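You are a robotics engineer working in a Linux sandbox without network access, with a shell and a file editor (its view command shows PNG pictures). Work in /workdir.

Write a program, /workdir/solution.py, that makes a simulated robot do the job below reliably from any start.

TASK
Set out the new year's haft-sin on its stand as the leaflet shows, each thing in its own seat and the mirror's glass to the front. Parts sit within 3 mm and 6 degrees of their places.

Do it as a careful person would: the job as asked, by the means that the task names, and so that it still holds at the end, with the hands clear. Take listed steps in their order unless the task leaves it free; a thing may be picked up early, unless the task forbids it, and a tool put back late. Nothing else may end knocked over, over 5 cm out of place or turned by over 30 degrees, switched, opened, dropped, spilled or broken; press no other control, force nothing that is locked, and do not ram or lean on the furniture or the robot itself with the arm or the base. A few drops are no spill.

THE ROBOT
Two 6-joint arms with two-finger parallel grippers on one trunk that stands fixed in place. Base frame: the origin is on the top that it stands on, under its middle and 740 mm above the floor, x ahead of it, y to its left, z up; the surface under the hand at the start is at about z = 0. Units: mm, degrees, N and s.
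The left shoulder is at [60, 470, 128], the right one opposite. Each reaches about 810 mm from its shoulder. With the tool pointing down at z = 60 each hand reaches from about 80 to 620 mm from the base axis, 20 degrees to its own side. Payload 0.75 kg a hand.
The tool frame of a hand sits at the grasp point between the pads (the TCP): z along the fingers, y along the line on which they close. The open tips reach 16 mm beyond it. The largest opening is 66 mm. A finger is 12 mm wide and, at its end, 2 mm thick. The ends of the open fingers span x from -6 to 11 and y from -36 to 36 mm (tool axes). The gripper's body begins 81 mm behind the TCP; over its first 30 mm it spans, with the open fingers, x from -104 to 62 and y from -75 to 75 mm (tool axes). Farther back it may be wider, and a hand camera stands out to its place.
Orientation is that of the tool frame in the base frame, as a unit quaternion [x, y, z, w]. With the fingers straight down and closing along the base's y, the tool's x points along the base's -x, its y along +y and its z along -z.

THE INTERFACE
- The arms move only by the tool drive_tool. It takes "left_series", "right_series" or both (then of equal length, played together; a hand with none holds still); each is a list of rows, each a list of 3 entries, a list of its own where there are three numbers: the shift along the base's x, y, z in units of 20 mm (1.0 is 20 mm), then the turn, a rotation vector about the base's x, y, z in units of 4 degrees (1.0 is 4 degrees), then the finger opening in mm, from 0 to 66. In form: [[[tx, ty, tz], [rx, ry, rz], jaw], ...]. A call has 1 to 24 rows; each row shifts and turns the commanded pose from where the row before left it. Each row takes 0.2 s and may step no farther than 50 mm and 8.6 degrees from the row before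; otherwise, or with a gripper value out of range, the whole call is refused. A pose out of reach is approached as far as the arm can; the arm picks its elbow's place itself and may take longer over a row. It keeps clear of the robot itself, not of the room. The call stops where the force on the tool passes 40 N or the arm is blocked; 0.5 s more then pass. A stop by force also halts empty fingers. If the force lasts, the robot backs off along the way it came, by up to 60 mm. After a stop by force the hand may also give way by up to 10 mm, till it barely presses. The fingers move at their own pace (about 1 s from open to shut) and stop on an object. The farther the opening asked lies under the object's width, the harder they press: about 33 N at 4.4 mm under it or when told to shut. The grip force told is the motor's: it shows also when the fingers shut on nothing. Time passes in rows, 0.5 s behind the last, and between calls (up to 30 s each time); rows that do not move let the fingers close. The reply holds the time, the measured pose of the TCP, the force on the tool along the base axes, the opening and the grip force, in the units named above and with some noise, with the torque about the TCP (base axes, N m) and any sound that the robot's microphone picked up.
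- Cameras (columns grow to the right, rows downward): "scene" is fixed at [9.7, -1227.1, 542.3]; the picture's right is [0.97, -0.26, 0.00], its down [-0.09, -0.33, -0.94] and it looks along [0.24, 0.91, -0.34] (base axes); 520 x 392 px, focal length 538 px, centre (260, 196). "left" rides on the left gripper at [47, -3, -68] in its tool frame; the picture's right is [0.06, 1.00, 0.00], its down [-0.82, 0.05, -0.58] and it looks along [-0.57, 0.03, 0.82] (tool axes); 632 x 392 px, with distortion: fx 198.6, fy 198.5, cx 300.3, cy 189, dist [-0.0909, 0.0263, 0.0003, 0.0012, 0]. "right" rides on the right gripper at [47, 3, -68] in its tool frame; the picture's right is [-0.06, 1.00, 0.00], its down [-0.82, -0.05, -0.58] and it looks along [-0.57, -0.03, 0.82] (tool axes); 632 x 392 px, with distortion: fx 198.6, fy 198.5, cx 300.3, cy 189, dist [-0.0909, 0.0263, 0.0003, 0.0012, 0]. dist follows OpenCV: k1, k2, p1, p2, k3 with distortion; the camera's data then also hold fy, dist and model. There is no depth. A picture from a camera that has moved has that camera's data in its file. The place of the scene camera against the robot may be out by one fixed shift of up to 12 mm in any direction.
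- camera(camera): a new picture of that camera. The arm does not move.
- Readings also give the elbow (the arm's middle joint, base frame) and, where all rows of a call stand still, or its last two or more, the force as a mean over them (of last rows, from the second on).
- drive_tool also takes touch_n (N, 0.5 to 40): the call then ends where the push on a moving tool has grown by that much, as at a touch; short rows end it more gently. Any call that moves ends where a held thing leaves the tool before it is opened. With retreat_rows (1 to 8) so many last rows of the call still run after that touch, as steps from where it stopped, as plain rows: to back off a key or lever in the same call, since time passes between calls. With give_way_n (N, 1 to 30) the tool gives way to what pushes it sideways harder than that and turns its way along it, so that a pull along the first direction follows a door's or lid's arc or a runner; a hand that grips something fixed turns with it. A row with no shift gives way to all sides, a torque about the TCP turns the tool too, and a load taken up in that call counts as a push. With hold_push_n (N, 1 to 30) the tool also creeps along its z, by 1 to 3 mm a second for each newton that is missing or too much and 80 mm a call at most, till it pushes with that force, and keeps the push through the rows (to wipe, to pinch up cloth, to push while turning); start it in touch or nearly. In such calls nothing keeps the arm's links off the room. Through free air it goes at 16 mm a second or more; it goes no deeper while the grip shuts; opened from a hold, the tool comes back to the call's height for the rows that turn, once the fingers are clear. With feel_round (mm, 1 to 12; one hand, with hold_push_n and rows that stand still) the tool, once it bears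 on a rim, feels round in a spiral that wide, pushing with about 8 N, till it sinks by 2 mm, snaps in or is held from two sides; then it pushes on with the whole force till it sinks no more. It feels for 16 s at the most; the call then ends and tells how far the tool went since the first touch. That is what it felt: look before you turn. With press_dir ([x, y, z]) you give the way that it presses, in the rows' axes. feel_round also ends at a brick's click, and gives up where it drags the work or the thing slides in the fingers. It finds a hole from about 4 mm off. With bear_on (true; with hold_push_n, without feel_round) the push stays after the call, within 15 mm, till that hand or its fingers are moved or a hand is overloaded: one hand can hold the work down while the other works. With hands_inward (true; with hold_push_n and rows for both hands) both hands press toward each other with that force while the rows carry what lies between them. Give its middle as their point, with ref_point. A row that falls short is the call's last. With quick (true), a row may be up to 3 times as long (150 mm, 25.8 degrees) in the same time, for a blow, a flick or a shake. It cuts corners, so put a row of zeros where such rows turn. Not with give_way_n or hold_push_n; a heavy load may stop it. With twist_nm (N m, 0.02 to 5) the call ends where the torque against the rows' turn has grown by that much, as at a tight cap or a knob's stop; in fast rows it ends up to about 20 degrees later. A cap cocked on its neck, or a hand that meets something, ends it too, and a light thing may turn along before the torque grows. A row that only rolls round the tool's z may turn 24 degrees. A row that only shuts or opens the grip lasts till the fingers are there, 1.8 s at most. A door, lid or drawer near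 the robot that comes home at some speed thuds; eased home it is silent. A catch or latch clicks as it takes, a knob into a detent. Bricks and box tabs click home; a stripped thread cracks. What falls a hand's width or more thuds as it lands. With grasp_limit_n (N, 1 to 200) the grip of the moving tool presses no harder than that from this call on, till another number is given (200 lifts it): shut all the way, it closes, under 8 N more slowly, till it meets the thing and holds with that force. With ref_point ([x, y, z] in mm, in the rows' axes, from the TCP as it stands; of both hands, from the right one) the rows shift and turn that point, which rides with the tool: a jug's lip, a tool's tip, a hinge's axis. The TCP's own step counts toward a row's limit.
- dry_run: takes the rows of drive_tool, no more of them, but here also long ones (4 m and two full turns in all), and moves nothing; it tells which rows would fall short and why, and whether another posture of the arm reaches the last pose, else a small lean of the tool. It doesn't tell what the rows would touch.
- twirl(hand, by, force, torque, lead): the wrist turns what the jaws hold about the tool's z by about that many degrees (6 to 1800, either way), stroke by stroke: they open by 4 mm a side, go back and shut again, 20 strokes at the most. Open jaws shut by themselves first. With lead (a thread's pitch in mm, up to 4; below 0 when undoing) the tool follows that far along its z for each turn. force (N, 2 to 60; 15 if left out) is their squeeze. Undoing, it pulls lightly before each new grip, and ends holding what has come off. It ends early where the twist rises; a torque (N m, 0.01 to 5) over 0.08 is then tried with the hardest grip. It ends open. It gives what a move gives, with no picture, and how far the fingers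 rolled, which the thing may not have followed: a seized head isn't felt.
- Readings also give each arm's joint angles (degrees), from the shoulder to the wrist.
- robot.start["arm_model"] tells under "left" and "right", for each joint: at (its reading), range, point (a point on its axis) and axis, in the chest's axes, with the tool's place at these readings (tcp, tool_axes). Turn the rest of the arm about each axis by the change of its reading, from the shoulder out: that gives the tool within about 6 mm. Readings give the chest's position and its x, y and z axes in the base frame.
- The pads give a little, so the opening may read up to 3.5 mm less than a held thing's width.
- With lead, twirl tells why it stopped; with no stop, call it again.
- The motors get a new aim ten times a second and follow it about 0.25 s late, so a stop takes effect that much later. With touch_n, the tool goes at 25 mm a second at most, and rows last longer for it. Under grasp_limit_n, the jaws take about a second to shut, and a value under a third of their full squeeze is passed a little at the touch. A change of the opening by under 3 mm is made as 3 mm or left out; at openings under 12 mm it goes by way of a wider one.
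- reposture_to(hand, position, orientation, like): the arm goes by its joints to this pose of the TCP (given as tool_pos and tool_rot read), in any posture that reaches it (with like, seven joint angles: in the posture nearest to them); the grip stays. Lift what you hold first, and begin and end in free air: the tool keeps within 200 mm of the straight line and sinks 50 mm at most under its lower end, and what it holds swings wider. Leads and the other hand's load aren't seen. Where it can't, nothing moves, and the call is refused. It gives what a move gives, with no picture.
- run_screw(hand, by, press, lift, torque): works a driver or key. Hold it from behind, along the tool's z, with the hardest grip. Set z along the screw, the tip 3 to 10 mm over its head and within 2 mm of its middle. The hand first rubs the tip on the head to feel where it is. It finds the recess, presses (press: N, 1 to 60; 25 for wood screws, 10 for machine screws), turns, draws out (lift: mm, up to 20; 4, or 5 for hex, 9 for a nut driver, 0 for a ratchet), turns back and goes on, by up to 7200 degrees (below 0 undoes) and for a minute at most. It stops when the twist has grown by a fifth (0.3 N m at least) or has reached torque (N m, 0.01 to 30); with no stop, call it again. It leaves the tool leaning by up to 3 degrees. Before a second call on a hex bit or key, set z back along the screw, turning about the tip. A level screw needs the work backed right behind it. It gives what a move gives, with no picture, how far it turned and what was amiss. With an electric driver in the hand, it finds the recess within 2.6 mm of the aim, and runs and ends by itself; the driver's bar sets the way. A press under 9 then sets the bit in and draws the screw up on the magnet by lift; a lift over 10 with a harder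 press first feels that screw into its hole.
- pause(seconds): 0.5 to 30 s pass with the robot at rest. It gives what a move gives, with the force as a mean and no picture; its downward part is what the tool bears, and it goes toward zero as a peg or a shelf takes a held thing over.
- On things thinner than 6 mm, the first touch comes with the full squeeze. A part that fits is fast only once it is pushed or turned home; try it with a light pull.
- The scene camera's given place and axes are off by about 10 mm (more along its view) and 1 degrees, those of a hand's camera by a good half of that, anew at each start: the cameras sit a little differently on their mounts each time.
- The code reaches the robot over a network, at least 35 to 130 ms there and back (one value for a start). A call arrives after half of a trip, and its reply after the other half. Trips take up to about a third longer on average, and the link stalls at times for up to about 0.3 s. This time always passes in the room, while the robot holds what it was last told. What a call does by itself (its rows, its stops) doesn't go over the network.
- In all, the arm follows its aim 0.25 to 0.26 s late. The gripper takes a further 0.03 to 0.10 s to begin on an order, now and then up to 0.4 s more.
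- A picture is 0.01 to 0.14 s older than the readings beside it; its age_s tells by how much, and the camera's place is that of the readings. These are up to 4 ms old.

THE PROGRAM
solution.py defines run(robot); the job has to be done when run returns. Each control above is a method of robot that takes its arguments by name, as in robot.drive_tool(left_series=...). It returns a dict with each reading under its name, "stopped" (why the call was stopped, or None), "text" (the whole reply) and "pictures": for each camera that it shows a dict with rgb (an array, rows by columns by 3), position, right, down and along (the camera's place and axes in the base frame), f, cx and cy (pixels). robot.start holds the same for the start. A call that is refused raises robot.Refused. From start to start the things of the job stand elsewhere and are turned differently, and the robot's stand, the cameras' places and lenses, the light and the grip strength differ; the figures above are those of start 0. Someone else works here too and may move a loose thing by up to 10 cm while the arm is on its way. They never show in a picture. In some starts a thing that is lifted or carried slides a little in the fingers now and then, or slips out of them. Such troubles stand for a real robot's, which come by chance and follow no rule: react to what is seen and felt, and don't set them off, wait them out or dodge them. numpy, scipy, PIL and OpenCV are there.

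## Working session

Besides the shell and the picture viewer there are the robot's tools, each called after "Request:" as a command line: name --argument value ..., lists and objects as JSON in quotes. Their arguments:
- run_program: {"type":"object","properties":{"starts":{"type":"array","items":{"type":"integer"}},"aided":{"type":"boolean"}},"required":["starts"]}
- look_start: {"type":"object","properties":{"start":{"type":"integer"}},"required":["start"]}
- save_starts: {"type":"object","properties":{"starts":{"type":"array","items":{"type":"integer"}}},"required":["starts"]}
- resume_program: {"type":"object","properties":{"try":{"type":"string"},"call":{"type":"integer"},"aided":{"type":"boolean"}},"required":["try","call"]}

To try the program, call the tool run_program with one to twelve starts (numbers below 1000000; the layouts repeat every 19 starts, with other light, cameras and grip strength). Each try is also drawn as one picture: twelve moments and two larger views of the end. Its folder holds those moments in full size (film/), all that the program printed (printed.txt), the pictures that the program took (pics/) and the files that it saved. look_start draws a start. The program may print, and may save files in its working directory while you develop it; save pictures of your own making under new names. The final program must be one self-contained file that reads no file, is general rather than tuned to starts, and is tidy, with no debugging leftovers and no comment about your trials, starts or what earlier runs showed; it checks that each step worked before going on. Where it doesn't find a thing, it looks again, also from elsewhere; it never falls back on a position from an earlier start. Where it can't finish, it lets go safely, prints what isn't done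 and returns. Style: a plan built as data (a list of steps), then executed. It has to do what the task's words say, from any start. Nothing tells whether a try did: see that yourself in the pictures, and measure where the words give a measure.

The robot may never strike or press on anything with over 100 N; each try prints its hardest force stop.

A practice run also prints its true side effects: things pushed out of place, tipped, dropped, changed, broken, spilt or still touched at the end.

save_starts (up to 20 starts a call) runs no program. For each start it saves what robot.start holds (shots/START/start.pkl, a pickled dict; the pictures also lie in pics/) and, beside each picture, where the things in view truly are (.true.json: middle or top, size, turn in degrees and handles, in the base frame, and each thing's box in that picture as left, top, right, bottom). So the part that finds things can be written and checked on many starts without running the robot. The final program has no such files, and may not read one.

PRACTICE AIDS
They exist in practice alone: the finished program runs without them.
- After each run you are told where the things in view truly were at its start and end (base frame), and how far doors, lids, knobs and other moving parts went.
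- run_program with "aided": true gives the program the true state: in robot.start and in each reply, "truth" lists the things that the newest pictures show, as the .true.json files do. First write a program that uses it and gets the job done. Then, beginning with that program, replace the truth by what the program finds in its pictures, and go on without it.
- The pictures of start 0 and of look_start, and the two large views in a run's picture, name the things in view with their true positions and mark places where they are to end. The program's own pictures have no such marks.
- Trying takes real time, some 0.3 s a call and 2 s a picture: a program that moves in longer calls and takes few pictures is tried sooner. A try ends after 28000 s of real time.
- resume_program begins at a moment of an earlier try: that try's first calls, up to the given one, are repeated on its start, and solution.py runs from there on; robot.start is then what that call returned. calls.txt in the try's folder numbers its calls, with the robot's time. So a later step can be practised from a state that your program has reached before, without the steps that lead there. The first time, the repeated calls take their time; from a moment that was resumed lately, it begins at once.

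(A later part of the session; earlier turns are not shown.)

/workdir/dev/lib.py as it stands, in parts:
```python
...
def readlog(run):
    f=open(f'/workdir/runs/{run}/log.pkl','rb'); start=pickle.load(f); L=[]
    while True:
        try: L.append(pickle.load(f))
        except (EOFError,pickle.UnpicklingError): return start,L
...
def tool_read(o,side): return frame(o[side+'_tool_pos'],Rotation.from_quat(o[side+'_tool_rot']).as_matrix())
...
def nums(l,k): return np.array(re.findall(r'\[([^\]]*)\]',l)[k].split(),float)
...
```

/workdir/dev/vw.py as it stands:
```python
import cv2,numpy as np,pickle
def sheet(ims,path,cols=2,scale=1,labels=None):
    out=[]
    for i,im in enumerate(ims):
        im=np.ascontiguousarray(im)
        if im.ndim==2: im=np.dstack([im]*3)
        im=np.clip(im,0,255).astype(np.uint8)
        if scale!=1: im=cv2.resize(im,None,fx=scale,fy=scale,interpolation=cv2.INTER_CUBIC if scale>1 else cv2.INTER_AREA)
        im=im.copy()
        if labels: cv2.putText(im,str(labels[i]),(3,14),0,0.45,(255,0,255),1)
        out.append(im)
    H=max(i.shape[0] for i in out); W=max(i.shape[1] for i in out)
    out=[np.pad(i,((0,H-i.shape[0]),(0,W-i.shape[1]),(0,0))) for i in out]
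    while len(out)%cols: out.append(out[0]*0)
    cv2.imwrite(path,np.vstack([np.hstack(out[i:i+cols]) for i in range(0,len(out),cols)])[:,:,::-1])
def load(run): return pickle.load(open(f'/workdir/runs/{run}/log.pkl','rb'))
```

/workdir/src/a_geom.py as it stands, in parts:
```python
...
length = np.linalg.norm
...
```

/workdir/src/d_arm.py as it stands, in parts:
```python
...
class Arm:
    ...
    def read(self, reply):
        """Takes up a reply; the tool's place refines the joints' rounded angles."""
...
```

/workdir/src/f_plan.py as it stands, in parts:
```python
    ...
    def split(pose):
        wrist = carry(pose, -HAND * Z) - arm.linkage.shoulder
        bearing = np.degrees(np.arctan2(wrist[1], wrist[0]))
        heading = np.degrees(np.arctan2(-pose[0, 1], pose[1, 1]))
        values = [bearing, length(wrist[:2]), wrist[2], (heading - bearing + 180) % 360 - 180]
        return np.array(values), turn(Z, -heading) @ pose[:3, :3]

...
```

```bash
cd /workdir/dev; cat > t_rel.py <<'E'
from lib import *
import os
rows=[]
for d in sorted(glob.glob('/workdir/runs/03[1-9]*')+glob.glob('/workdir/runs/04*')):
    if not os.path.exists(d+'/dbg.txt'): continue
    Ls=open(d+'/dbg.txt').read().splitlines(); start,L=readlog(d[14:]); cur=None; down=None
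    for l in Ls:
        m=re.search(r'choose (.*) (left|right) \S+ direct (\w+) lean (\S+)',l)
        if m: cur=m; down=None
        if not cur or cur[1] not in('apple','garlic') or cur[3]!='True': continue
        if ' aim ' in l: drop=float(l.split()[-1])
        if ' down ' in l: down=(int(l.split('/')[0]),float(l.split()[2]),nums(l,0))
        if ' check ' in l and down:
            c=down[0]; side=cur[2]; P=[]
            for i in range(c-2,int(l.split('/')[0])):
                o=L[i][2]
                if side+'_tool_pos' in o: P.append(np.array(o[side+'_tool_pos'])); R=tool_read(o,side)[:3,:3]
            if len(P)<4: down=None; continue
            sh=nums(l,0)[:2]-down[2][:2]; y=R[:2,1]/length(R[:2,1]); x=np.array([y[1],-y[0]])*np.sign(R[:2,0]@np.array([y[1],-y[0]]))
            f=lambda v:'%5.1f %5.1f'%(v[:2]@x,v[:2]@y)
            print(d[14:].ljust(14),cur[1][:5],side[0],'lean',cur[4][:-3].rjust(2),'drop %.1f dz %4.1f'%(drop,down[2][2]+drop),'shift(tool xy)',f(sh),'| relax',f(P[1]-P[0]),'%4.1f'%(P[1]-P[0])[2],'| open',f(P[2]-P[1]),'%4.1f'%(P[2]-P[1])[2],'| lift',f(P[3]-P[2]))
            rows.append((cur[1]=='apple',sh@x,sh@y)); down=None
r=np.array(rows)
for k in (0,1): print(k,r[r[:,0]==k,1:].mean(0),r[r[:,0]==k,1:].std(0))
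E
python t_rel.py | grep -v garli
```

```text
031_start24    apple l lean  0 drop 0.2 dz  0.8 shift(tool xy)   0.4  -0.2 | relax   0.5   0.2  0.0 | open  -0.3  -0.5  0.1 | lift   1.3   0.0
031_start36    apple l lean  0 drop 2.1 dz  3.5 shift(tool xy)   1.1  -0.8 | relax   0.9  -0.1  0.1 | open  -0.3  -0.2  0.0 | lift   2.7   0.1
031_start37    apple l lean  0 drop 0.9 dz  0.7 shift(tool xy)   0.6   0.4 | relax   0.1   0.5  0.0 | open  -0.8  -0.5  0.2 | lift  -0.3   0.6
032_start35    apple l lean  0 drop 2.5 dz  2.6 shift(tool xy)  -0.2   0.3 | relax   0.1   0.0  0.0 | open  -0.4   0.2  0.3 | lift   0.4  -0.2
032_start38    apple l lean  0 drop 2.5 dz  1.5 shift(tool xy)   0.5   0.1 | relax   0.2   0.2 -0.1 | open  -0.3  -0.7  1.0 | lift   0.7   0.4
032_start39    apple l lean 10 drop 2.1 dz  2.3 shift(tool xy)  -0.6   0.7 | relax   0.6   0.5 -0.1 | open  -0.1  -0.4  0.1 | lift   0.4  -0.3
032_start54    apple l lean  0 drop 1.9 dz  3.3 shift(tool xy)  -1.0  -0.1 | relax   0.1   0.0  0.0 | open  -0.1   0.1  0.2 | lift  -0.2   0.0
033_start54    apple l lean  0 drop 1.8 dz  3.5 shift(tool xy)  -1.4  -0.3 | relax  -0.0   0.1 -0.1 | open  -0.1  -0.0  0.2 | lift  -0.2   0.1
033_start54    apple l lean  0 drop 1.2 dz  3.0 shift(tool xy)   0.0  -0.4 | relax   1.5  -0.1 -0.1 | open  -0.1   0.1  0.2 | lift   0.6   0.1
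033_start54    apple l lean  0 drop 0.5 dz  1.9 shift(tool xy)  -1.8  -0.2 | relax  -0.7  -0.1 -0.3 | open   1.0  -0.0  0.3 | lift   0.9   0.1
033_start54    apple l lean  0 drop 1.1 dz  1.8 shift(tool xy)  -0.7  -1.0 | relax   0.1  -0.1 -0.1 | open   0.0  -0.1 -1.1 | lift   1.9  -0.3
034_start40    apple l lean  0 drop 1.2 dz  1.0 shift(tool xy)   0.7  -0.5 | relax   1.0   0.2  0.0 | open  -0.6   0.2  0.0 | lift   0.9  -0.5
034_start41    apple l lean  0 drop 0.2 dz  1.0 shift(tool xy)  -0.3   0.8 | relax  -0.0   0.4 -0.1 | open  -0.1  -0.0  0.1 | lift  -0.4   0.1
034_start42    apple l lean  0 drop 2.3 dz  1.2 shift(tool xy)   0.2  -0.3 | relax  -0.1  -0.6 -0.1 | open  -0.5   0.6  0.2 | lift  -1.5  -0.7
034_start44    apple l lean  0 drop 1.6 dz  0.0 shift(tool xy)  -0.2  -1.1 | relax  -0.4  -0.1  0.0 | open   0.3   0.9  0.6 | lift   0.7   0.8
034_start46    apple l lean  0 drop 1.1 dz  1.9 shift(tool xy)  -0.8  -0.1 | relax   0.5   0.2  0.0 | open  -0.4  -0.2  0.3 | lift  -0.0   0.5
036_start59    apple l lean  0 drop 3.2 dz  4.6 shift(tool xy)  -0.1   0.6 | relax  -0.2  -0.1 -0.2 | open  -0.2  -0.1  0.2 | lift   0.8  -0.2
036_start60    apple l lean  0 drop 2.3 dz  2.0 shift(tool xy)   0.9  -0.2 | relax   0.9   0.0 -0.2 | open   0.0   0.0  0.1 | lift  -1.0  -0.1
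036_start61    apple l lean  0 drop 0.2 dz  1.4 shift(tool xy)   0.6  -0.7 | relax   0.7  -0.1 -0.2 | open  -1.1  -0.0  0.1 | lift  -0.2   0.2
036_start63    apple l lean  0 drop 0.6 dz  0.3 shift(tool xy)  -0.1   0.1 | relax  -0.1   0.0  0.1 | open  -0.1  -0.1  0.1 | lift  -0.1   1.3
036_start65    apple l lean  0 drop 0.0 dz  0.5 shift(tool xy)  -1.7   0.9 | relax  -0.3   0.1  0.0 | open  -0.3  -0.0  0.1 | lift   0.2   0.5
036_start66    apple l lean 10 drop 1.6 dz  0.8 shift(tool xy)  -1.6   0.3 | relax  -1.1   0.2  0.1 | open   0.8   2.4  0.6 | lift  -0.7  -0.6
040_start1002  apple l lean  0 drop 3.0 dz  2.3 shift(tool xy)   0.5   1.4 | relax   0.4  -0.3  0.0 | open  -0.2   0.3  0.4 | lift   1.2   0.8
040_start1008  apple l lean 10 drop 3.7 dz  3.0 shift(tool xy)  -1.5   1.1 | relax  -0.1  -0.0  0.0 | open  -0.3  -0.9  0.3 | lift   0.1  -0.0
040_start1019  apple l lean  0 drop 0.3 dz -0.2 shift(tool xy)   1.1   1.1 | relax   0.6   0.6 -0.1 | open  -0.6   0.2  0.1 | lift   1.3   0.0
040_start1019  apple l lean  0 drop 1.3 dz  0.9 shift(tool xy)   1.8  -0.1 | relax   0.1   0.1  0.1 | open  -0.7   0.3  0.2 | lift  -0.0  -0.1
040_start1024  apple l lean  0 drop 1.1 dz  0.3 shift(tool xy)  -1.2   2.3 | relax  -0.4   0.2  0.0 | open  -0.3   1.0  0.0 | lift   1.1  -0.5
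040_start1024  apple l lean  0 drop 0.0 dz  0.8 shift(tool xy)  -1.0   3.2 | relax   0.9   0.2  0.2 | open  -1.2  -0.2 -0.1 | lift   1.9  -0.5
040_start1024  apple l lean 15 drop 2.2 dz  2.0 shift(tool xy)   2.6   1.5 | relax   0.0   0.1  0.1 | open   0.8   0.3  0.3 | lift   0.1   0.2
040_start1024  apple l lean 15 drop 0.0 dz  0.7 shift(tool xy)  -0.1   0.2 | relax  -0.1   0.1  0.1 | open   0.0  -0.2  0.0 | lift   1.6  -0.5
040_start1033  apple l lean  0 drop 3.4 dz  4.2 shift(tool xy)   0.5  -0.0 | relax   0.7   0.1 -0.2 | open  -0.1   0.1  0.1 | lift   0.9  -0.4
040_start1034  apple l lean  0 drop 2.7 dz  2.5 shift(tool xy)  -1.0  -1.4 | relax  -1.1   0.2  0.1 | open   1.0   0.0  0.2 | lift   1.6   0.8
041_start1019  apple l lean  0 drop 0.7 dz  0.9 shift(tool xy)  -0.2  -0.7 | relax   0.4   0.7 -0.2 | open  -0.4  -0.3  0.2 | lift   1.4   0.2
042_start100   apple l lean  0 drop 0.7 dz  0.3 shift(tool xy)  -0.6   0.3 | relax  -0.4  -0.0  0.0 | open  -0.5   0.2 -0.3 | lift   0.5   0.1
042_start101   apple l lean  0 drop 1.8 dz  4.5 shift(tool xy)  -0.7   0.5 | relax   0.1  -0.0 -0.1 | open  -0.1  -0.1  0.1 | lift   0.9   0.4
042_start102   apple l lean  0 drop 0.8 dz  0.1 shift(tool xy)  -2.1  -0.2 | relax  -0.2  -0.2  0.1 | open  -0.5   0.5  0.3 | lift   1.0  -0.2
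042_start103   apple l lean  0 drop 0.0 dz  0.2 shift(tool xy)  -0.4  -0.5 | relax  -0.0   0.1  0.0 | open  -0.0   0.1  0.1 | lift   0.3   0.8
042_start104   apple l lean 10 drop 4.7 dz  4.4 shift(tool xy)  -0.4   0.9 | relax   0.1  -0.1 -0.2 | open  -0.1  -0.0  0.1 | lift   0.4  -0.5
042_start105   apple l lean  0 drop 0.3 dz -0.0 shift(tool xy)   0.1  -0.1 | relax   0.0   0.1  0.1 | open  -0.2  -0.0  0.1 | lift  -0.7  -0.0
043_start106   apple l lean  0 drop 1.7 dz  0.8 shift(tool xy)  -2.4  -0.3 | relax   0.2  -0.4 -0.1 | open  -0.4  -1.8  0.5 | lift  -0.1   1.5
043_start106   apple l lean 15 drop 0.0 dz  0.4 shift(tool xy)  -0.2  -1.1 | relax   0.0  -0.4 -0.1 | open   0.3   0.7  0.2 | lift   0.5  -1.0
043_start107   apple l lean  0 drop 2.2 dz  0.6 shift(tool xy)  -0.2   0.4 | relax   0.3  -0.4 -0.1 | open   0.2  -1.7  0.5 | lift   1.3   0.0
043_start108   apple l lean  0 drop 1.1 dz  0.4 shift(tool xy)  -0.2  -0.0 | relax   0.1   0.0  0.1 | open   0.0  -0.1  0.2 | lift  -0.3   0.8
043_start109   apple l lean  0 drop 3.7 dz  3.6 shift(tool xy)   1.8  -0.1 | relax   0.9   0.3 -0.1 | open  -0.5  -0.1  0.0 | lift   1.4   0.7
043_start110   apple l lean 10 drop 3.1 dz  2.8 shift(tool xy)   1.4   0.8 | relax   0.1  -0.1  0.0 | open   0.0  -0.1  0.2 | lift   0.7   0.5
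043_start111   apple l lean  0 drop 1.6 dz  2.0 shift(tool xy)   0.2   0.1 | relax   0.4  -0.1  0.0 | open   0.7   0.2  0.1 | lift   0.3   0.1
0 [-0.16  0.25] [0.88 0.81]
1 [-0.17  0.17] [1.04 0.85]
```

Request:
run_program --starts '[112,113,114,115,116,117]' --aided true

```text
start 112: the program ran to its end; ended at 993 s after 568 calls; force stops 0; side effects: none; picture: runs/044_start112/film.png
truly, at the start (base frame, mm): white sumac bowl middle [115.0, -130.0, 21.0], turned 64.0 degrees; small yellow bowl middle [122.0, 318.0, 17.0], turned -11.0 degrees; blue coin bowl middle [345.0, 269.0, 25.0], turned 113.0 degrees; small purple bowl middle [265.0, -310.0, 23.0], turned -90.0 degrees; pink pudding bowl middle [397.0, -303.0, 23.0], turned -175.0 degrees; teal sprout bowl middle [265.0, 235.0, 37.0], turned -90.0 degrees; green oleaster bowl middle [390.0, -223.0, 27.0], turned 158.0 degrees; small red apple middle [330.0, 465.0, 20.0], turned -58.0 degrees; garlic bulb middle [231.0, -441.0, 20.0], turned -161.0 degrees; red wooden egg middle [470.0, 325.0, 33.0], turned -90.0 degrees; blue wooden egg middle [500.0, 108.0, 30.0], turned -87.0 degrees; arched mirror middle [505.0, -275.0, 81.0], turned -90.0 degrees; brass candlestick middle [531.0, 328.0, 40.0], turned -76.0 degrees; red candle middle [510.0, -65.0, 49.0], turned -90.0 degrees; brass candlestick middle [532.0, 17.0, 40.0], turned -141.0 degrees; red candle middle [510.0, -135.0, 49.0], turned -90.0 degrees
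truly, at the end (base frame, mm): white sumac bowl middle [261.0, 123.0, 36.0], turned 115.0 degrees; small yellow bowl middle [262.0, 49.0, 32.0], turned -1.0 degrees; blue coin bowl middle [262.0, -29.0, 34.0], turned 125.0 degrees; small purple bowl middle [263.0, -104.0, 32.0], turned -110.0 degrees; pink pudding bowl middle [331.0, 85.0, 32.0], turned -92.0 degrees; teal sprout bowl middle [333.0, 9.0, 46.0], turned -129.0 degrees; green oleaster bowl middle [331.0, -67.0, 36.0], turned -98.0 degrees; small red apple middle [262.0, 48.0, 46.0], turned -126.0 degrees; garlic bulb middle [263.0, -102.0, 47.0], turned -113.0 degrees; red wooden egg middle [336.0, 152.0, 53.0], turned -138.0 degrees; blue wooden egg middle [336.0, -132.0, 53.0], turned -154.0 degrees; arched mirror middle [412.0, 10.0, 102.0], turned -90.0 degrees; brass candlestick middle [412.0, -113.0, 67.0], turned -150.0 degrees; red candle middle [412.0, 133.0, 127.0], turned -58.0 degrees; brass candlestick middle [411.0, 133.0, 67.0], turned -135.0 degrees; red candle middle [411.0, -113.0, 127.0], turned -90.0 degrees
purple bowl: right arm: the purple bowl has slipped out
The haft-sin is set out.

start 113: the program ran to its end; ended at 960 s after 533 calls; force stops 0; side effects: none; picture: runs/044_start113/film.png
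truly, at the start (base frame, mm): white sumac bowl middle [56.0, -176.0, 21.0], turned 61.0 degrees; small yellow bowl middle [168.0, 223.0, 17.0], turned 77.0 degrees; blue coin bowl middle [368.0, 239.0, 25.0], turned 104.0 degrees; small purple bowl middle [429.0, -327.0, 23.0], turned 146.0 degrees; pink pudding bowl middle [330.0, -212.0, 23.0], turned 156.0 degrees; teal sprout bowl middle [430.0, 445.0, 31.0], turned -39.0 degrees; green oleaster bowl middle [158.0, -217.0, 21.0], turned -86.0 degrees; small red apple middle [251.0, 260.0, 26.0], turned -117.0 degrees; garlic bulb middle [435.0, -212.0, 26.0], turned -90.0 degrees; red wooden egg middle [470.0, 325.0, 33.0], turned -90.0 degrees; blue wooden egg middle [490.0, 100.0, 30.0], turned -90.0 degrees; arched mirror middle [505.0, -275.0, 81.0], turned -90.0 degrees; brass candlestick middle [526.0, 179.0, 40.0], turned -40.0 degrees; red candle middle [510.0, -65.0, 49.0], turned -90.0 degrees; brass candlestick middle [483.0, 19.0, 40.0], turned 151.0 degrees; red candle middle [510.0, -135.0, 49.0], turned -90.0 degrees
truly, at the end (base frame, mm): white sumac bowl middle [262.0, 125.0, 36.0], turned -19.0 degrees; small yellow bowl middle [263.0, 48.0, 32.0], turned 41.0 degrees; blue coin bowl middle [263.0, -28.0, 34.0], turned 117.0 degrees; small purple bowl middle [262.0, -103.0, 32.0], turned 112.0 degrees; pink pudding bowl middle [331.0, 86.0, 32.0], turned 144.0 degrees; teal sprout bowl middle [332.0, 10.0, 46.0], turned -46.0 degrees; green oleaster bowl middle [331.0, -66.0, 36.0], turned -1.0 degrees; small red apple middle [262.0, 48.0, 46.0], turned -130.0 degrees; garlic bulb middle [263.0, -104.0, 47.0], turned -63.0 degrees; red wooden egg middle [336.0, 152.0, 53.0], turned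 -129.0 degrees; blue wooden egg middle [336.0, -132.0, 53.0], turned -157.0 degrees; arched mirror middle [412.0, 10.0, 102.0], turned -91.0 degrees; brass candlestick middle [413.0, 132.0, 67.0], turned -50.0 degrees; red candle middle [413.0, 132.0, 127.0], turned -106.0 degrees; brass candlestick middle [412.0, -113.0, 67.0], turned 155.0 degrees; red candle middle [412.0, -113.0, 127.0], turned -79.0 degrees
The haft-sin is set out.

start 114: the program ran to its end; ended at 1093 s after 615 calls; force stops 0; side effects: none; picture: runs/044_start114/film.png
truly, at the start (base frame, mm): white sumac bowl middle [481.0, -409.0, 21.0], turned 33.0 degrees; small yellow bowl middle [271.0, 346.0, 23.0], turned -84.0 degrees; blue coin bowl middle [383.0, 367.0, 25.0], turned -141.0 degrees; small purple bowl middle [228.0, -321.0, 23.0], turned 35.0 degrees; pink pudding bowl middle [438.0, -294.0, 23.0], turned 80.0 degrees; teal sprout bowl middle [75.0, 125.0, 31.0], turned -129.0 degrees; green oleaster bowl middle [78.0, -95.0, 21.0], turned 132.0 degrees; small red apple middle [350.0, 235.0, 26.0], turned -90.0 degrees; garlic bulb middle [340.0, -201.0, 26.0], turned 34.0 degrees; red wooden egg middle [470.0, 325.0, 33.0], turned -90.0 degrees; blue wooden egg middle [440.0, 245.0, 33.0], turned -90.0 degrees; arched mirror middle [505.0, -275.0, 81.0], turned -90.0 degrees; brass candlestick middle [260.0, 270.0, 40.0], turned 117.0 degrees; red candle middle [510.0, -65.0, 49.0], turned -90.0 degrees; brass candlestick middle [493.0, 271.0, 40.0], turned -91.0 degrees; red candle middle [510.0, -135.0, 49.0], turned -90.0 degrees
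truly, at the end (base frame, mm): white sumac bowl middle [262.0, 125.0, 36.0], turned 43.0 degrees; small yellow bowl middle [263.0, 48.0, 32.0], turned -93.0 degrees; blue coin bowl middle [263.0, -28.0, 34.0], turned -163.0 degrees; small purple bowl middle [263.0, -103.0, 32.0], turned -24.0 degrees; pink pudding bowl middle [333.0, 86.0, 32.0], turned 91.0 degrees; teal sprout bowl middle [332.0, 11.0, 46.0], turned -178.0 degrees; green oleaster bowl middle [331.0, -67.0, 36.0], turned -170.0 degrees; small red apple middle [263.0, 48.0, 46.0], turned 1.0 degrees; garlic bulb middle [262.0, -102.0, 47.0], turned 12.0 degrees; red wooden egg middle [336.0, 152.0, 53.0], turned -127.0 degrees; blue wooden egg middle [336.0, -132.0, 53.0], turned -162.0 degrees; arched mirror middle [412.0, 10.0, 102.0], turned -91.0 degrees; brass candlestick middle [412.0, -112.0, 67.0], turned 51.0 degrees; red candle middle [412.0, 132.0, 127.0], turned -103.0 degrees; brass candlestick middle [412.0, 132.0, 67.0], turned -102.0 degrees; red candle middle [412.0, -113.0, 127.0], turned -80.0 degrees
apple: left arm: the apple has slipped out
The haft-sin is set out.

start 115: the program ran to its end; ended at 1407 s after 673 calls; force stops 0; side effects: none; picture: runs/044_start115/film.png
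truly, at the start (base frame, mm): white sumac bowl middle [137.0, -113.0, 21.0], turned -33.0 degrees; small yellow bowl middle [134.0, 339.0, 17.0], turned -120.0 degrees; blue coin bowl middle [399.0, 420.0, 25.0], turned -115.0 degrees; small purple bowl middle [143.0, -294.0, 17.0], turned 154.0 degrees; pink pudding bowl middle [422.0, -248.0, 23.0], turned -175.0 degrees; teal sprout bowl middle [243.0, 340.0, 37.0], turned 58.0 degrees; green oleaster bowl middle [280.0, -127.0, 27.0], turned 137.0 degrees; small red apple middle [508.0, 410.0, 26.0], turned 113.0 degrees; garlic bulb middle [435.0, -112.0, 26.0], turned -90.0 degrees; red wooden egg middle [351.0, 548.0, 24.0], turned 155.0 degrees; blue wooden egg middle [513.0, 268.0, 30.0], turned 124.0 degrees; arched mirror middle [505.0, -175.0, 81.0], turned -90.0 degrees; brass candlestick middle [510.0, 348.0, 40.0], turned 8.0 degrees; red candle middle [510.0, 35.0, 49.0], turned -90.0 degrees; brass candlestick middle [180.0, 55.0, 34.0], turned 173.0 degrees; red candle middle [510.0, -35.0, 49.0], turned -90.0 degrees
truly, at the end (base frame, mm): white sumac bowl middle [261.0, 225.0, 36.0], turned 5.0 degrees; small yellow bowl middle [261.0, 149.0, 32.0], turned -123.0 degrees; blue coin bowl middle [261.0, 73.0, 34.0], turned 103.0 degrees; small purple bowl middle [261.0, -3.0, 32.0], turned 124.0 degrees; pink pudding bowl middle [332.0, 185.0, 32.0], turned -77.0 degrees; teal sprout bowl middle [332.0, 111.0, 46.0], turned -52.0 degrees; green oleaster bowl middle [331.0, 34.0, 36.0], turned 135.0 degrees; small red apple middle [262.0, 147.0, 46.0], turned -101.0 degrees; garlic bulb middle [261.0, -2.0, 48.0], turned -83.0 degrees; red wooden egg middle [336.0, 252.0, 53.0], turned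 79.0 degrees; blue wooden egg middle [336.0, -32.0, 53.0], turned 153.0 degrees; arched mirror middle [412.0, 111.0, 102.0], turned -90.0 degrees; brass candlestick middle [411.0, 232.0, 67.0], turned 36.0 degrees; red candle middle [411.0, 232.0, 127.0], turned -62.0 degrees; brass candlestick middle [412.0, -12.0, 67.0], turned 150.0 degrees; red candle middle [413.0, -12.0, 127.0], turned -101.0 degrees
garlic: right arm: the garlic has slipped out
garlic: right arm: the garlic has slipped out
garlic: right arm: the garlic has slipped out
garlic: right arm: the garlic has slipped out
garlic: neither hand has room for it
apple: left arm: the apple has slipped out
apple: the left hand has no room for the apple
apple: the apple lies otherwise than it seemed
garlic: neither hand has room for it
garlic: neither hand has room for it
Not done: garlic

start 116: the program ran to its end; ended at 1047 s after 595 calls; force stops 0; side effects: none; picture: runs/044_start116/film.png
truly, at the start (base frame, mm): white sumac bowl middle [146.0, -101.0, 21.0], turned -30.0 degrees; small yellow bowl middle [340.0, 451.0, 17.0], turned 28.0 degrees; blue coin bowl middle [520.0, 318.0, 25.0], turned -43.0 degrees; small purple bowl middle [336.0, -323.0, 23.0], turned -128.0 degrees; pink pudding bowl middle [346.0, -220.0, 23.0], turned -46.0 degrees; teal sprout bowl middle [228.0, 351.0, 37.0], turned 120.0 degrees; green oleaster bowl middle [187.0, -326.0, 23.0], turned -12.0 degrees; small red apple middle [320.0, 308.0, 26.0], turned -6.0 degrees; garlic bulb middle [437.0, -278.0, 26.0], turned 113.0 degrees; red wooden egg middle [483.0, 459.0, 24.0], turned 30.0 degrees; blue wooden egg middle [486.0, 5.0, 30.0], turned 2.0 degrees; arched mirror middle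 [505.0, -275.0, 81.0], turned -90.0 degrees; brass candlestick middle [410.0, 342.0, 40.0], turned -8.0 degrees; red candle middle [510.0, -65.0, 49.0], turned -90.0 degrees; brass candlestick middle [489.0, 222.0, 40.0], turned 33.0 degrees; red candle middle [510.0, -135.0, 49.0], turned -90.0 degrees
truly, at the end (base frame, mm): white sumac bowl middle [262.0, 124.0, 36.0], turned 7.0 degrees; small yellow bowl middle [263.0, 47.0, 32.0], turned -22.0 degrees; blue coin bowl middle [261.0, -27.0, 34.0], turned -60.0 degrees; small purple bowl middle [261.0, -105.0, 32.0], turned -158.0 degrees; pink pudding bowl middle [333.0, 86.0, 32.0], turned -76.0 degrees; teal sprout bowl middle [332.0, 10.0, 46.0], turned 77.0 degrees; green oleaster bowl middle [331.0, -67.0, 36.0], turned 130.0 degrees; small red apple middle [264.0, 46.0, 46.0], turned -42.0 degrees; garlic bulb middle [263.0, -105.0, 47.0], turned 153.0 degrees; red wooden egg middle [336.0, 152.0, 53.0], turned -25.0 degrees; blue wooden egg middle [336.0, -132.0, 53.0], turned -150.0 degrees; arched mirror middle [413.0, 10.0, 102.0], turned -90.0 degrees; brass candlestick middle [413.0, -111.0, 67.0], turned -109.0 degrees; red candle middle [412.0, 133.0, 127.0], turned -60.0 degrees; brass candlestick middle [412.0, 133.0, 67.0], turned 31.0 degrees; red candle middle [413.0, -111.0, 127.0], turned -80.0 degrees
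sprout bowl: the sprout bowl isn't where it was
The haft-sin is set out.

start 117: the program ran to its end; ended at 1104 s after 597 calls; force stops 0; side effects: none; picture: runs/044_start117/film.png
truly, at the start (base frame, mm): white sumac bowl middle [67.0, -180.0, 21.0], turned -114.0 degrees; small yellow bowl middle [282.0, 361.0, 23.0], turned -80.0 degrees; blue coin bowl middle [505.0, 88.0, 25.0], turned 179.0 degrees; small purple bowl middle [142.0, -72.0, 17.0], turned -89.0 degrees; pink pudding bowl middle [433.0, -429.0, 17.0], turned -85.0 degrees; teal sprout bowl middle [152.0, 349.0, 31.0], turned 76.0 degrees; green oleaster bowl middle [355.0, -215.0, 27.0], turned -90.0 degrees; small red apple middle [396.0, 357.0, 26.0], turned 6.0 degrees; garlic bulb middle [448.0, -249.0, 26.0], turned 76.0 degrees; red wooden egg middle [470.0, 325.0, 33.0], turned -90.0 degrees; blue wooden egg middle [440.0, 245.0, 33.0], turned -90.0 degrees; arched mirror middle [505.0, -275.0, 81.0], turned -90.0 degrees; brass candlestick middle [523.0, 312.0, 40.0], turned -7.0 degrees; red candle middle [510.0, -65.0, 49.0], turned -90.0 degrees; brass candlestick middle [279.0, 268.0, 40.0], turned 47.0 degrees; red candle middle [510.0, -135.0, 49.0], turned -90.0 degrees
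truly, at the end (base frame, mm): white sumac bowl middle [263.0, 125.0, 36.0], turned 165.0 degrees; small yellow bowl middle [261.0, 48.0, 32.0], turned -60.0 degrees; blue coin bowl middle [263.0, -27.0, 34.0], turned 89.0 degrees; small purple bowl middle [263.0, -103.0, 32.0], turned -143.0 degrees; pink pudding bowl middle [333.0, 86.0, 32.0], turned -97.0 degrees; teal sprout bowl middle [331.0, 11.0, 46.0], turned -98.0 degrees; green oleaster bowl middle [332.0, -66.0, 36.0], turned 19.0 degrees; small red apple middle [261.0, 48.0, 46.0], turned 17.0 degrees; garlic bulb middle [263.0, -103.0, 47.0], turned 105.0 degrees; red wooden egg middle [336.0, 153.0, 53.0], turned -127.0 degrees; blue wooden egg middle [336.0, -131.0, 53.0], turned -171.0 degrees; arched mirror middle [412.0, 10.0, 102.0], turned -90.0 degrees; brass candlestick middle [412.0, -112.0, 67.0], turned -70.0 degrees; red candle middle [411.0, 133.0, 127.0], turned -102.0 degrees; brass candlestick middle [411.0, 133.0, 67.0], turned 50.0 degrees; red candle middle [412.0, -112.0, 127.0], turned -79.0 degrees
The haft-sin is set out.
```

```bash
cd /workdir; sed -n '/STEP garlic/,/STEP review/p' runs/044_start115/dbg.txt | grep -v ' line \| route\|drift\| base \| aim ' | cut -c1-150 | head -120
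```

```text
472/820 STEP garlic True
472/820 choose garlic right 0.12 direct True lean 5.00 [264.69  -4.99  26.91] [0. 0. 1.]
473/825   stance [0.03] [44.08 35.37 74.41 -1.03 65.01  3.89]
476/832   watch garlic 0.91 52 0.65 [-0.91  0.4   0.75  0.02  0.04  4.21] [ 437.61 -113.88    5.23] T 435,-112,6 t0
476/832   stance [0.03] [44.06 35.23 74.5  -0.62 65.04 -0.49]
477/833   glide [ 0.56  0.53 -0.32  0.1   0.02 -0.31]
478/833   watch garlic 0.97 64 0.60 [-0.01 -0.23  0.77 -0.01 -0.01 -0.55] [ 437.6  -114.11    6.  ] T 435,-112,6 t0
479/836   glide [ 0.5   0.03  0.21  0.05  0.02 -0.06]
480/838   shut 38.60 17.40
481/840 TROUBLE right arm: the garlic has slipped out
489/854   hunt garlic 61 0.88 71 51.08 [ 437.75 -112.86   26.19] [0. 0. 1.] T 435,-110,6 t0
489/854   hunt garlic 59 0.84 67 51.48 [ 437.46 -112.92   26.6 ] [-0.01 -0.01  1.  ] T 435,-110,6 t0
489/854   hunt garlic 59 0.84 67 51.48 [ 437.46 -112.92   26.6 ] [-0.01 -0.01  1.  ] T 435,-110,6 t0
489/854 choose garlic right 0.13 direct True lean 5.00 [264.69  -4.99  26.91] [0. 0. 1.]
489/854   stance [0.04] [44.25 35.33 74.13 -1.03 65.33  3.93]
492/885   watch garlic 1.00 60 0.65 [-0.15  0.47 -0.12  0.07 -0.13 -1.54] [ 437.61 -112.38    6.07] T 435,-110,6 t0
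492/885   stance [0.05] [44.06 35.38 74.06 -0.2  65.34 -5.03]
493/887   glide [ 1.03 -0.5   0.22 -0.01  0.08 -0.  ]
494/887   watch garlic 0.97 63 0.58 [-0.25 -0.43  0.33 -0.    0.   -0.38] [ 437.36 -112.81    6.4 ] T 435,-110,6 t0
495/889   glide [-1.36  0.18 -0.48 -0.17  0.1   0.19]
496/891   shut 38.20 16.70
497/893 TROUBLE right arm: the garlic has slipped out
505/908   hunt garlic 66 0.84 69 58.67 [ 439.45 -113.08   25.62] [-0.  0.  1.] T 437,-111,6 t0
505/908   hunt garlic 53 0.57 49 57.07 [ 437.51 -112.22   27.96] [-0.01 -0.01  1.  ] T 437,-111,6 t0
505/908 choose garlic right 0.14 direct True lean 5.00 [264.69  -4.99  26.91] [0. 0. 1.]
505/908   stance [0.05] [43.9  35.58 73.8  -0.32 65.4  -3.81]
508/932   watch garlic 0.90 55 0.62 [-0.11  0.22 -0.05  0.01  0.04  0.2 ] [ 439.34 -112.86    5.57] T 437,-111,6 t0
508/932   stance [0.06] [43.92 35.6  73.78 -0.3  65.4  -3.99]
509/934   glide [ 0.67  1.6  -1.12  0.15 -0.03 -0.12]
510/936   glide [ 1.05  0.38 -0.02  0.04 -0.04 -0.18]
511/936   watch garlic 0.95 60 0.72 [ 0.05 -0.3   0.61 -0.    0.    0.81] [ 439.39 -113.16    6.18] T 437,-111,6 t0
512/938   glide [ 0.08 -0.51  0.49 -0.11  0.23  0.  ]
513/940   shut 38.40 17.40
515/942   load 0.86 54 26/28 [-0.04  0.04  0.13 -0.02 -0.21  0.03] [ 3.83  0.04 10.45] T 438,-111,42 t2
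515/942   stance [0.01] [67.   31.45 75.58 -0.52 67.83 -2.76]
517/949 TROUBLE right arm: the garlic has slipped out
525/963   hunt garlic 96 0.78 69 89.68 [261.46  -4.12  48.16] [ 0.29 -0.44  0.85] T 258,-3,19 t30
525/963   hunt garlic -1 0.53 9 -6.18 [411.6   26.36  63.45] [-0.5   0.18  0.85] T 258,-3,19 t30
525/963   hunt garlic 0 0.32 6 -5.60 [213.48 121.34  19.76] [ 0. -0.  1.] T 258,-3,19 t30
525/963 choose garlic right 27.80 direct False lean 30.00 [136. -20.   0.] [0. 0. 1.]
525/963   stance [3.88] [ 67.17  33.26  71.73   0.65  73.39 -59.16]
528/1000   hunt garlic 114 1.00 60 124.52 [261.47  -4.04  48.64] [ 0.25 -0.45  0.85] T 258,-3,19 t30
528/1000   watch garlic 1.00 58 124.46 [  0.05   0.1   -0.05  10.24 -18.87  36.9 ] [256.34   4.88  31.41] T 258,-3,19 t30
528/1000   stance [4.09] [ 68.04  32.39  73.18  -1.43  71.68 -57.61]
529/1005   glide [ 0.17 -0.34 -0.86 -0.2  -0.3  -0.13]
530/1005   watch garlic 1.00 64 147.55 [-0.03 -0.17  0.25  0.67 -1.22  0.86] [256.55   4.85  31.65] T 258,-3,19 t30
531/1007   glide [ 0.01 -0.12 -0.22 -0.02  0.17 -0.12]
532/1009   shut 33.00 17.20
533/1010 TROUBLE right arm: the garlic has slipped out
541/1026   hunt garlic 63 0.85 41 67.63 [264.56   4.49  36.22] [ 0.27  0.65 -0.71] T 261,-2,16 t29
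541/1026   hunt garlic -1 0.53 10 -8.00 [411.43  65.57  38.73] [-0. -0.  1.] T 261,-2,16 t29
541/1026   hunt garlic 0 0.00 0 -0.40 [255.16   9.79  23.  ] [0. 0. 1.] T 261,-2,16 t29
541/1026 TROUBLE no way
541/1026 STEP apple True
541/1026 choose apple left 0.59 direct True lean 10.00 [265.69 147.12  26.79] [0. 0. 1.]
543/1064   stance [0.28] [  4.43  23.22  94.52   9.    58.56 -53.85]
545/1069   watch apple 0.89 90 0.88 [-0.03  0.08  1.01 -0.09  0.41 -0.57] [514.58 406.72   6.72] T 508,410,6 t0
545/1069   stance [0.27] [  4.94  22.51  95.47   7.59  57.06 -43.29]
546/1071   glide [-0.19 -1.46  2.8  -0.67 -0.46  0.03]
547/1071   watch apple 0.89 97 0.89 [-0.02  0.36  0.45  0.06  0.01  0.29] [514.55 407.11   7.18] T 508,410,6 t0
548/1073   glide [ 0.3  -0.67  0.51 -0.23  0.   -0.12]
549/1075   shut 40.20 16.70
551/1077   load 0.89 87 65/65 [-0.31 -0.03  0.31  0.07 -0.24 -0.01] [ 1.79 -0.03 10.11] T 508,411,44 t0
551/1077   stance [0.] [ 56.55   7.04 114.13   0.92  52.2   -5.2 ]
552/1080 TROUBLE left arm: the apple has slipped out
559/1091   hunt apple 136 0.71 82 135.37 [535.63 409.45  28.74] [ 0.28 -0.88  0.38] T 529,415,-3 t94
559/1091   hunt apple 136 0.71 82 135.37 [535.63 409.45  28.74] [ 0.28 -0.88  0.38] T 529,415,-3 t94
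559/1091 choose apple left 16.29 direct False lean 60.00 [114.   2.   0.] [0. 0. 1.]
559/1091   stance [4.01] [ 17.44  23.87  98.39 -31.43  50.2  -23.74]
562/1107   hunt apple 133 1.00 60 155.88 [537.96 410.28  24.88] [ 0.64 -0.76 -0.11] T 529,415,-3 t94
562/1107   watch apple 1.00 60 155.88 [ 0.05  0.07 -0.04  0.02  0.18  0.52] [524.39 426.15  27.32] T 529,415,-3 t94
562/1107   stance [inf] [ 15.7   61.15  34.83 -21.5  116.87 -38.15]
562/1107 TROUBLE the left hand has no room for the apple
562/1107 choose apple left 34.14 direct False lean 110.00 [121.16  16.84  21.89] [ 0.71 -0.71 -0.03]
562/1107   stance [6.52] [ 10.17  20.51 104.21 -11.55  35.37 -36.47]
564/1122   hunt apple 179 0.96 69 231.61 [537.36 409.73  25.79] [ 0.64 -0.77 -0.1 ] T 529,415,-3 t94
564/1122   hunt apple 179 0.96 69 231.61 [537.36 409.73  25.79] [ 0.64 -0.77 -0.1 ] T 529,415,-3 t94
564/1122   watch apple 0.96 69 230.99 [ 0.01 -0.   -0.01  0.44 -0.62 -0.07] [524.02 425.81  27.85] T 529,415,-3 t94
564/1122   stance [5.6] [ 10.03  19.78 105.58 -11.2   33.3  -37.56]
565/1129   glide [ 0.77  1.33  0.79 -0.   -0.02  0.19]
566/1129   watch apple 0.92 71 266.76 [ 0.37 -0.29  0.41 -0.31 -0.6   0.24] [524.28 425.46  27.98] T 529,415,-3 t94
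567/1132   glide [ 1.01 -0.23 -0.01 -0.02 -0.25  0.16]
568/1133   shut 41.10 17.50
570/1136   load 0.92 68 58/59 [ 1.58  0.17 -0.85 -0.01 -0.02  0.01] [ 5.06  0.17 11.56] T 530,416,35 t94
570/1136   stance [0.3] [ 84.08  23.59  97.97 -15.13  47.52  47.65]
574/1151   load 0.88 65 57/57 [ 0.03  0.04 -0.02 -0.01  0.02 -0.07] [ 5.09  0.21 11.54] T 128,3,24 t91
576/1153   load 0.93 69 58/59 [-0.16 -0.08  0.29  0.02 -0.09  0.03] [ 4.93  0.13 11.82] T 130,2,8 t90
579/1156   load 0.95 57 49/52 [ 2.64 -0.17  0.67 -0.01  0.07 -0.01] [ 7.58 -0.04 12.49] T 128,4,-1 t91
579/1156   down 1.38 seen [ 0.77 -1.78 -1.63] tilt 91.81
582/1161 choose apple right 13.16 direct False lean 50.00 [114. -20.   0.] [0. 0. 1.]
584/1171   stance [3.03] [ 65.59  22.39 111.97  63.84  40.2   56.48]
587/1178   hunt apple 142 0.98 80 148.36 [131.36  12.27  19.84] [ 0.73 -0.63  0.27] T 127,13,-10 t74
587/1178   watch apple 0.95 78 147.96 [-0.    0.05 -0.11  0.06 -0.05  0.23] [115.96  25.46  14.13] T 127,13,-10 t74
587/1178   stance [1.13] [71.9  26.18 95.87 28.53 50.73 93.23]
587/1178 TROUBLE the apple lies otherwise than it seemed
587/1178 choose apple right 10.24 direct False lean 40.00 [136. -20.   0.] [0. 0. 1.]
587/1178   stance [1.73] [ 67.71  30.1   92.53  40.98  59.11 -90.75]
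590/1193   hunt apple 221 0.94 111 257.26 [131.75  11.61  20.77] [ 0.73 -0.63  0.27] T 127,13,-10 t74
590/1193   hunt apple 221 0.94 111 257.26 [131.75  11.61  20.77] [ 0.73 -0.63  0.27] T 127,13,-10 t74
590/1193   watch apple 0.93 110 256.86 [ 0.02 -0.02  0.02 -0.02  0.05  0.03] [116.4   24.76  15.2 ] T 127,13,-10 t74
590/1193   stance [1.73] [ 67.63  29.87  92.69  40.96  59.14 -90.72]
591/1200   glide [-1.06  1.    1.49  0.03  0.32 -0.53]
592/1200   watch apple 0.94 112 266.53 [-0.28 -0.03  0.1  -0.43  0.1   0.01] [116.1   24.68  15.2 ] T 127,13,-10 t74
593/1202   glide [-0.4   0.15 -0.68  0.06  0.66 -0.09]
594/1204   shut 41.00 17.10
596/1207   load 0.93 96 72/73 [-0.07  0.18 -0.04  0.06 -0.56  0.03] [ 3.72  0.18 11.24] T 127,11,27 t74
596/1207   stance [1.62] [ 63.24  27.56 100.02  47.67  61.05  63.59]
600/1222   load 0.87 90 72/72 [-0.02 -0.03  0.09 -0.03  0.55 -0.03] [ 3.7   0.15 11.33] T 133,-20,24 t1
602/1223   load 0.86 89 72/73 [ 0.02 -0.02 -0.06 -0.04 -0.03 -0.04] [ 3.72  0.13 11.28] T 135,-16,9 t1
605/1227   load 0.88 92 73/73 [ 0.04 -0.    0.23  0.06 -0.52  0.05] [ 3.76  0.13 11.51] T 134,-17,0 t1
605/1227   down 1.25 seen [ 0.28 -2.91  1.09] tilt 1.11
608/1232 choose apple left 0.00 direct True lean 0.00 [265.69 147.12  26.79] [0. 0. 1.]
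610/1239   stance [0.] [80.58 34.66 75.58  0.06 72.48 -0.71]
613/1247   watch apple 0.77 73 0.93 [ 0.7   2.45 -0.06  0.01 -0.02 -0.71] [136.71 -17.54  -0.06] T 133,-17,0 t0
613/1247   stance [0.] [80.46 34.22 76.39  0.06 72.12 -1.54]
614/1249   glide [-0.69  0.02  1.28 -0.16  0.2  -0.26]
615/1249   watch apple 0.85 88 0.91 [-0.1  -0.19 -0.04 -0.03  0.    0.24] [136.6  -17.74  -0.1 ] T 133,-17,0 t0
616/1251   glide [-0.9   0.75 -0.18 -0.15  0.2  -0.24]
617/1253   shut 41.00 17.00
619/1256   load 0.89 90 67/67 [ 0.11  0.09 -0.04 -0.07 -0.12 -0.02] [4.02 0.09 9.14] T 134,-15,37 t0
```

```bash
cd /workdir; sed -n '/STEP apple/,$p' runs/044_start116/dbg.txt | grep -v ' line \| route\|glide' | cut -c1-170 | (head -22; echo; tail -4); python dev/ends.py 044 | grep -A1 'apple\|garlic'
```

```text
556/966 STEP apple True
556/966 choose apple left 0.00 direct True lean 0.00 [260.34  47.38  26.83] [0. 0. 1.]
557/972   stance [0.] [ 31.41   3.14 124.24   0.74  53.9   -2.1 ]
559/976   watch apple 0.86 83 0.92 [-0.48  1.63  1.84  0.26  0.21 -0.16] [319.81 307.68   6.02] T 320,308,6 t0
559/976   stance [0.] [ 31.21   2.71 124.37   0.74  54.21  -2.46]
561/978   watch apple 0.81 87 0.90 [ 0.35 -0.28 -0.18 -0.03  0.01 -0.32] [320.15 307.39   5.84] T 320,308,6 t0
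563/983   shut 40.30 15.90
565/985   load 0.95 100 65/65 [-0.18 -0.14 -0.37  0.07 -0.37  0.  ] [ 3.3  -0.14 10.77] T 320,309,42 t0
565/985   stance [0.] [63.91 27.83 81.95  0.49 72.16 -4.36]
568/994   drift 0.94 447 [ 0.22  0.32  0.33 -0.05 -0.21  0.02]
568/994   load 0.79 83 60/62 [ 0.03  0.05 -0.22 -0.03 -0.07 -0.01] [ 3.33 -0.09 10.55] T 264,49,72 t1
568/994   base 0.73 93 [-0.11 -0.45 -0.01 -0.01  0.    0.  ]
568/994   aim [ 1.49 -8.3 ] up 44.35 tilt 0.52 drop 1.41
574/1001   drift 0.95 364 [ 0.31  0.33  0.38  0.02 -0.26  0.02]
574/1001   load 0.84 87 58/58 [ 0.48 -0.1  -0.96  0.12  0.51  0.01] [ 3.81 -0.19  9.59] T 263,46,37 t1
574/1001   base 0.85 135 [-0.25  0.05  0.01  0.06  0.03 -0.06]
574/1001   aim [ 0.66 -0.52] up 9.25 tilt 0.52 drop 2.33
576/1003   drift 0.94 363 [ 0.34  0.19  0.45  0.07 -0.29  0.03]
576/1003   load 0.86 89 58/58 [ 0.04 -0.01 -0.05 -0.01  0.08 -0.01] [ 3.85 -0.2   9.54] T 263,46,36 t1
576/1003   base 0.87 141 [-0.21  0.25 -0.04  0.07  0.04  0.02]
576/1003   aim [ 0.29 -0.23] up 9.24 tilt 1.19 drop 2.37
578/1005   drift 0.94 340 [ 0.49  0.23  0.47 -0.06 -0.3  -0.01]

small red apple        6 mean [ 0.23 -0.5   0.  ] sd [0.94 0.76 0.  ] max 2.8 0.0
     -0,0,t0 -0,0,t0 1,0,t0 -0,-1,t0 2,-2,t0 -1,0,t0
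garlic bulb            6 mean [0.4  1.   4.83] sd [ 0.76  1.15 10.81] max 2.3 29.0
     1,2,t0 1,0,t0 -0,2,t0 -1,2,t29 1,-1,t0 1,1,t0
```

```bash
cd /workdir; ls; wc -l src/*.py; ls runs | tail -8
```

```text
dev
keep
old
pics
runs
shots
solution.py
src
start0
tab.py
tab.txt
v
   137 src/a_geom.py
   246 src/b_shape.py
   279 src/c_view.py
   203 src/d_arm.py
   214 src/e_see.py
   190 src/f_plan.py
   204 src/g_work.py
   350 src/h_hand.py
   281 src/i_job.py
  2104 total
043_start110
043_start111
044_start112
044_start113
044_start114
044_start115
044_start116
044_start117
```

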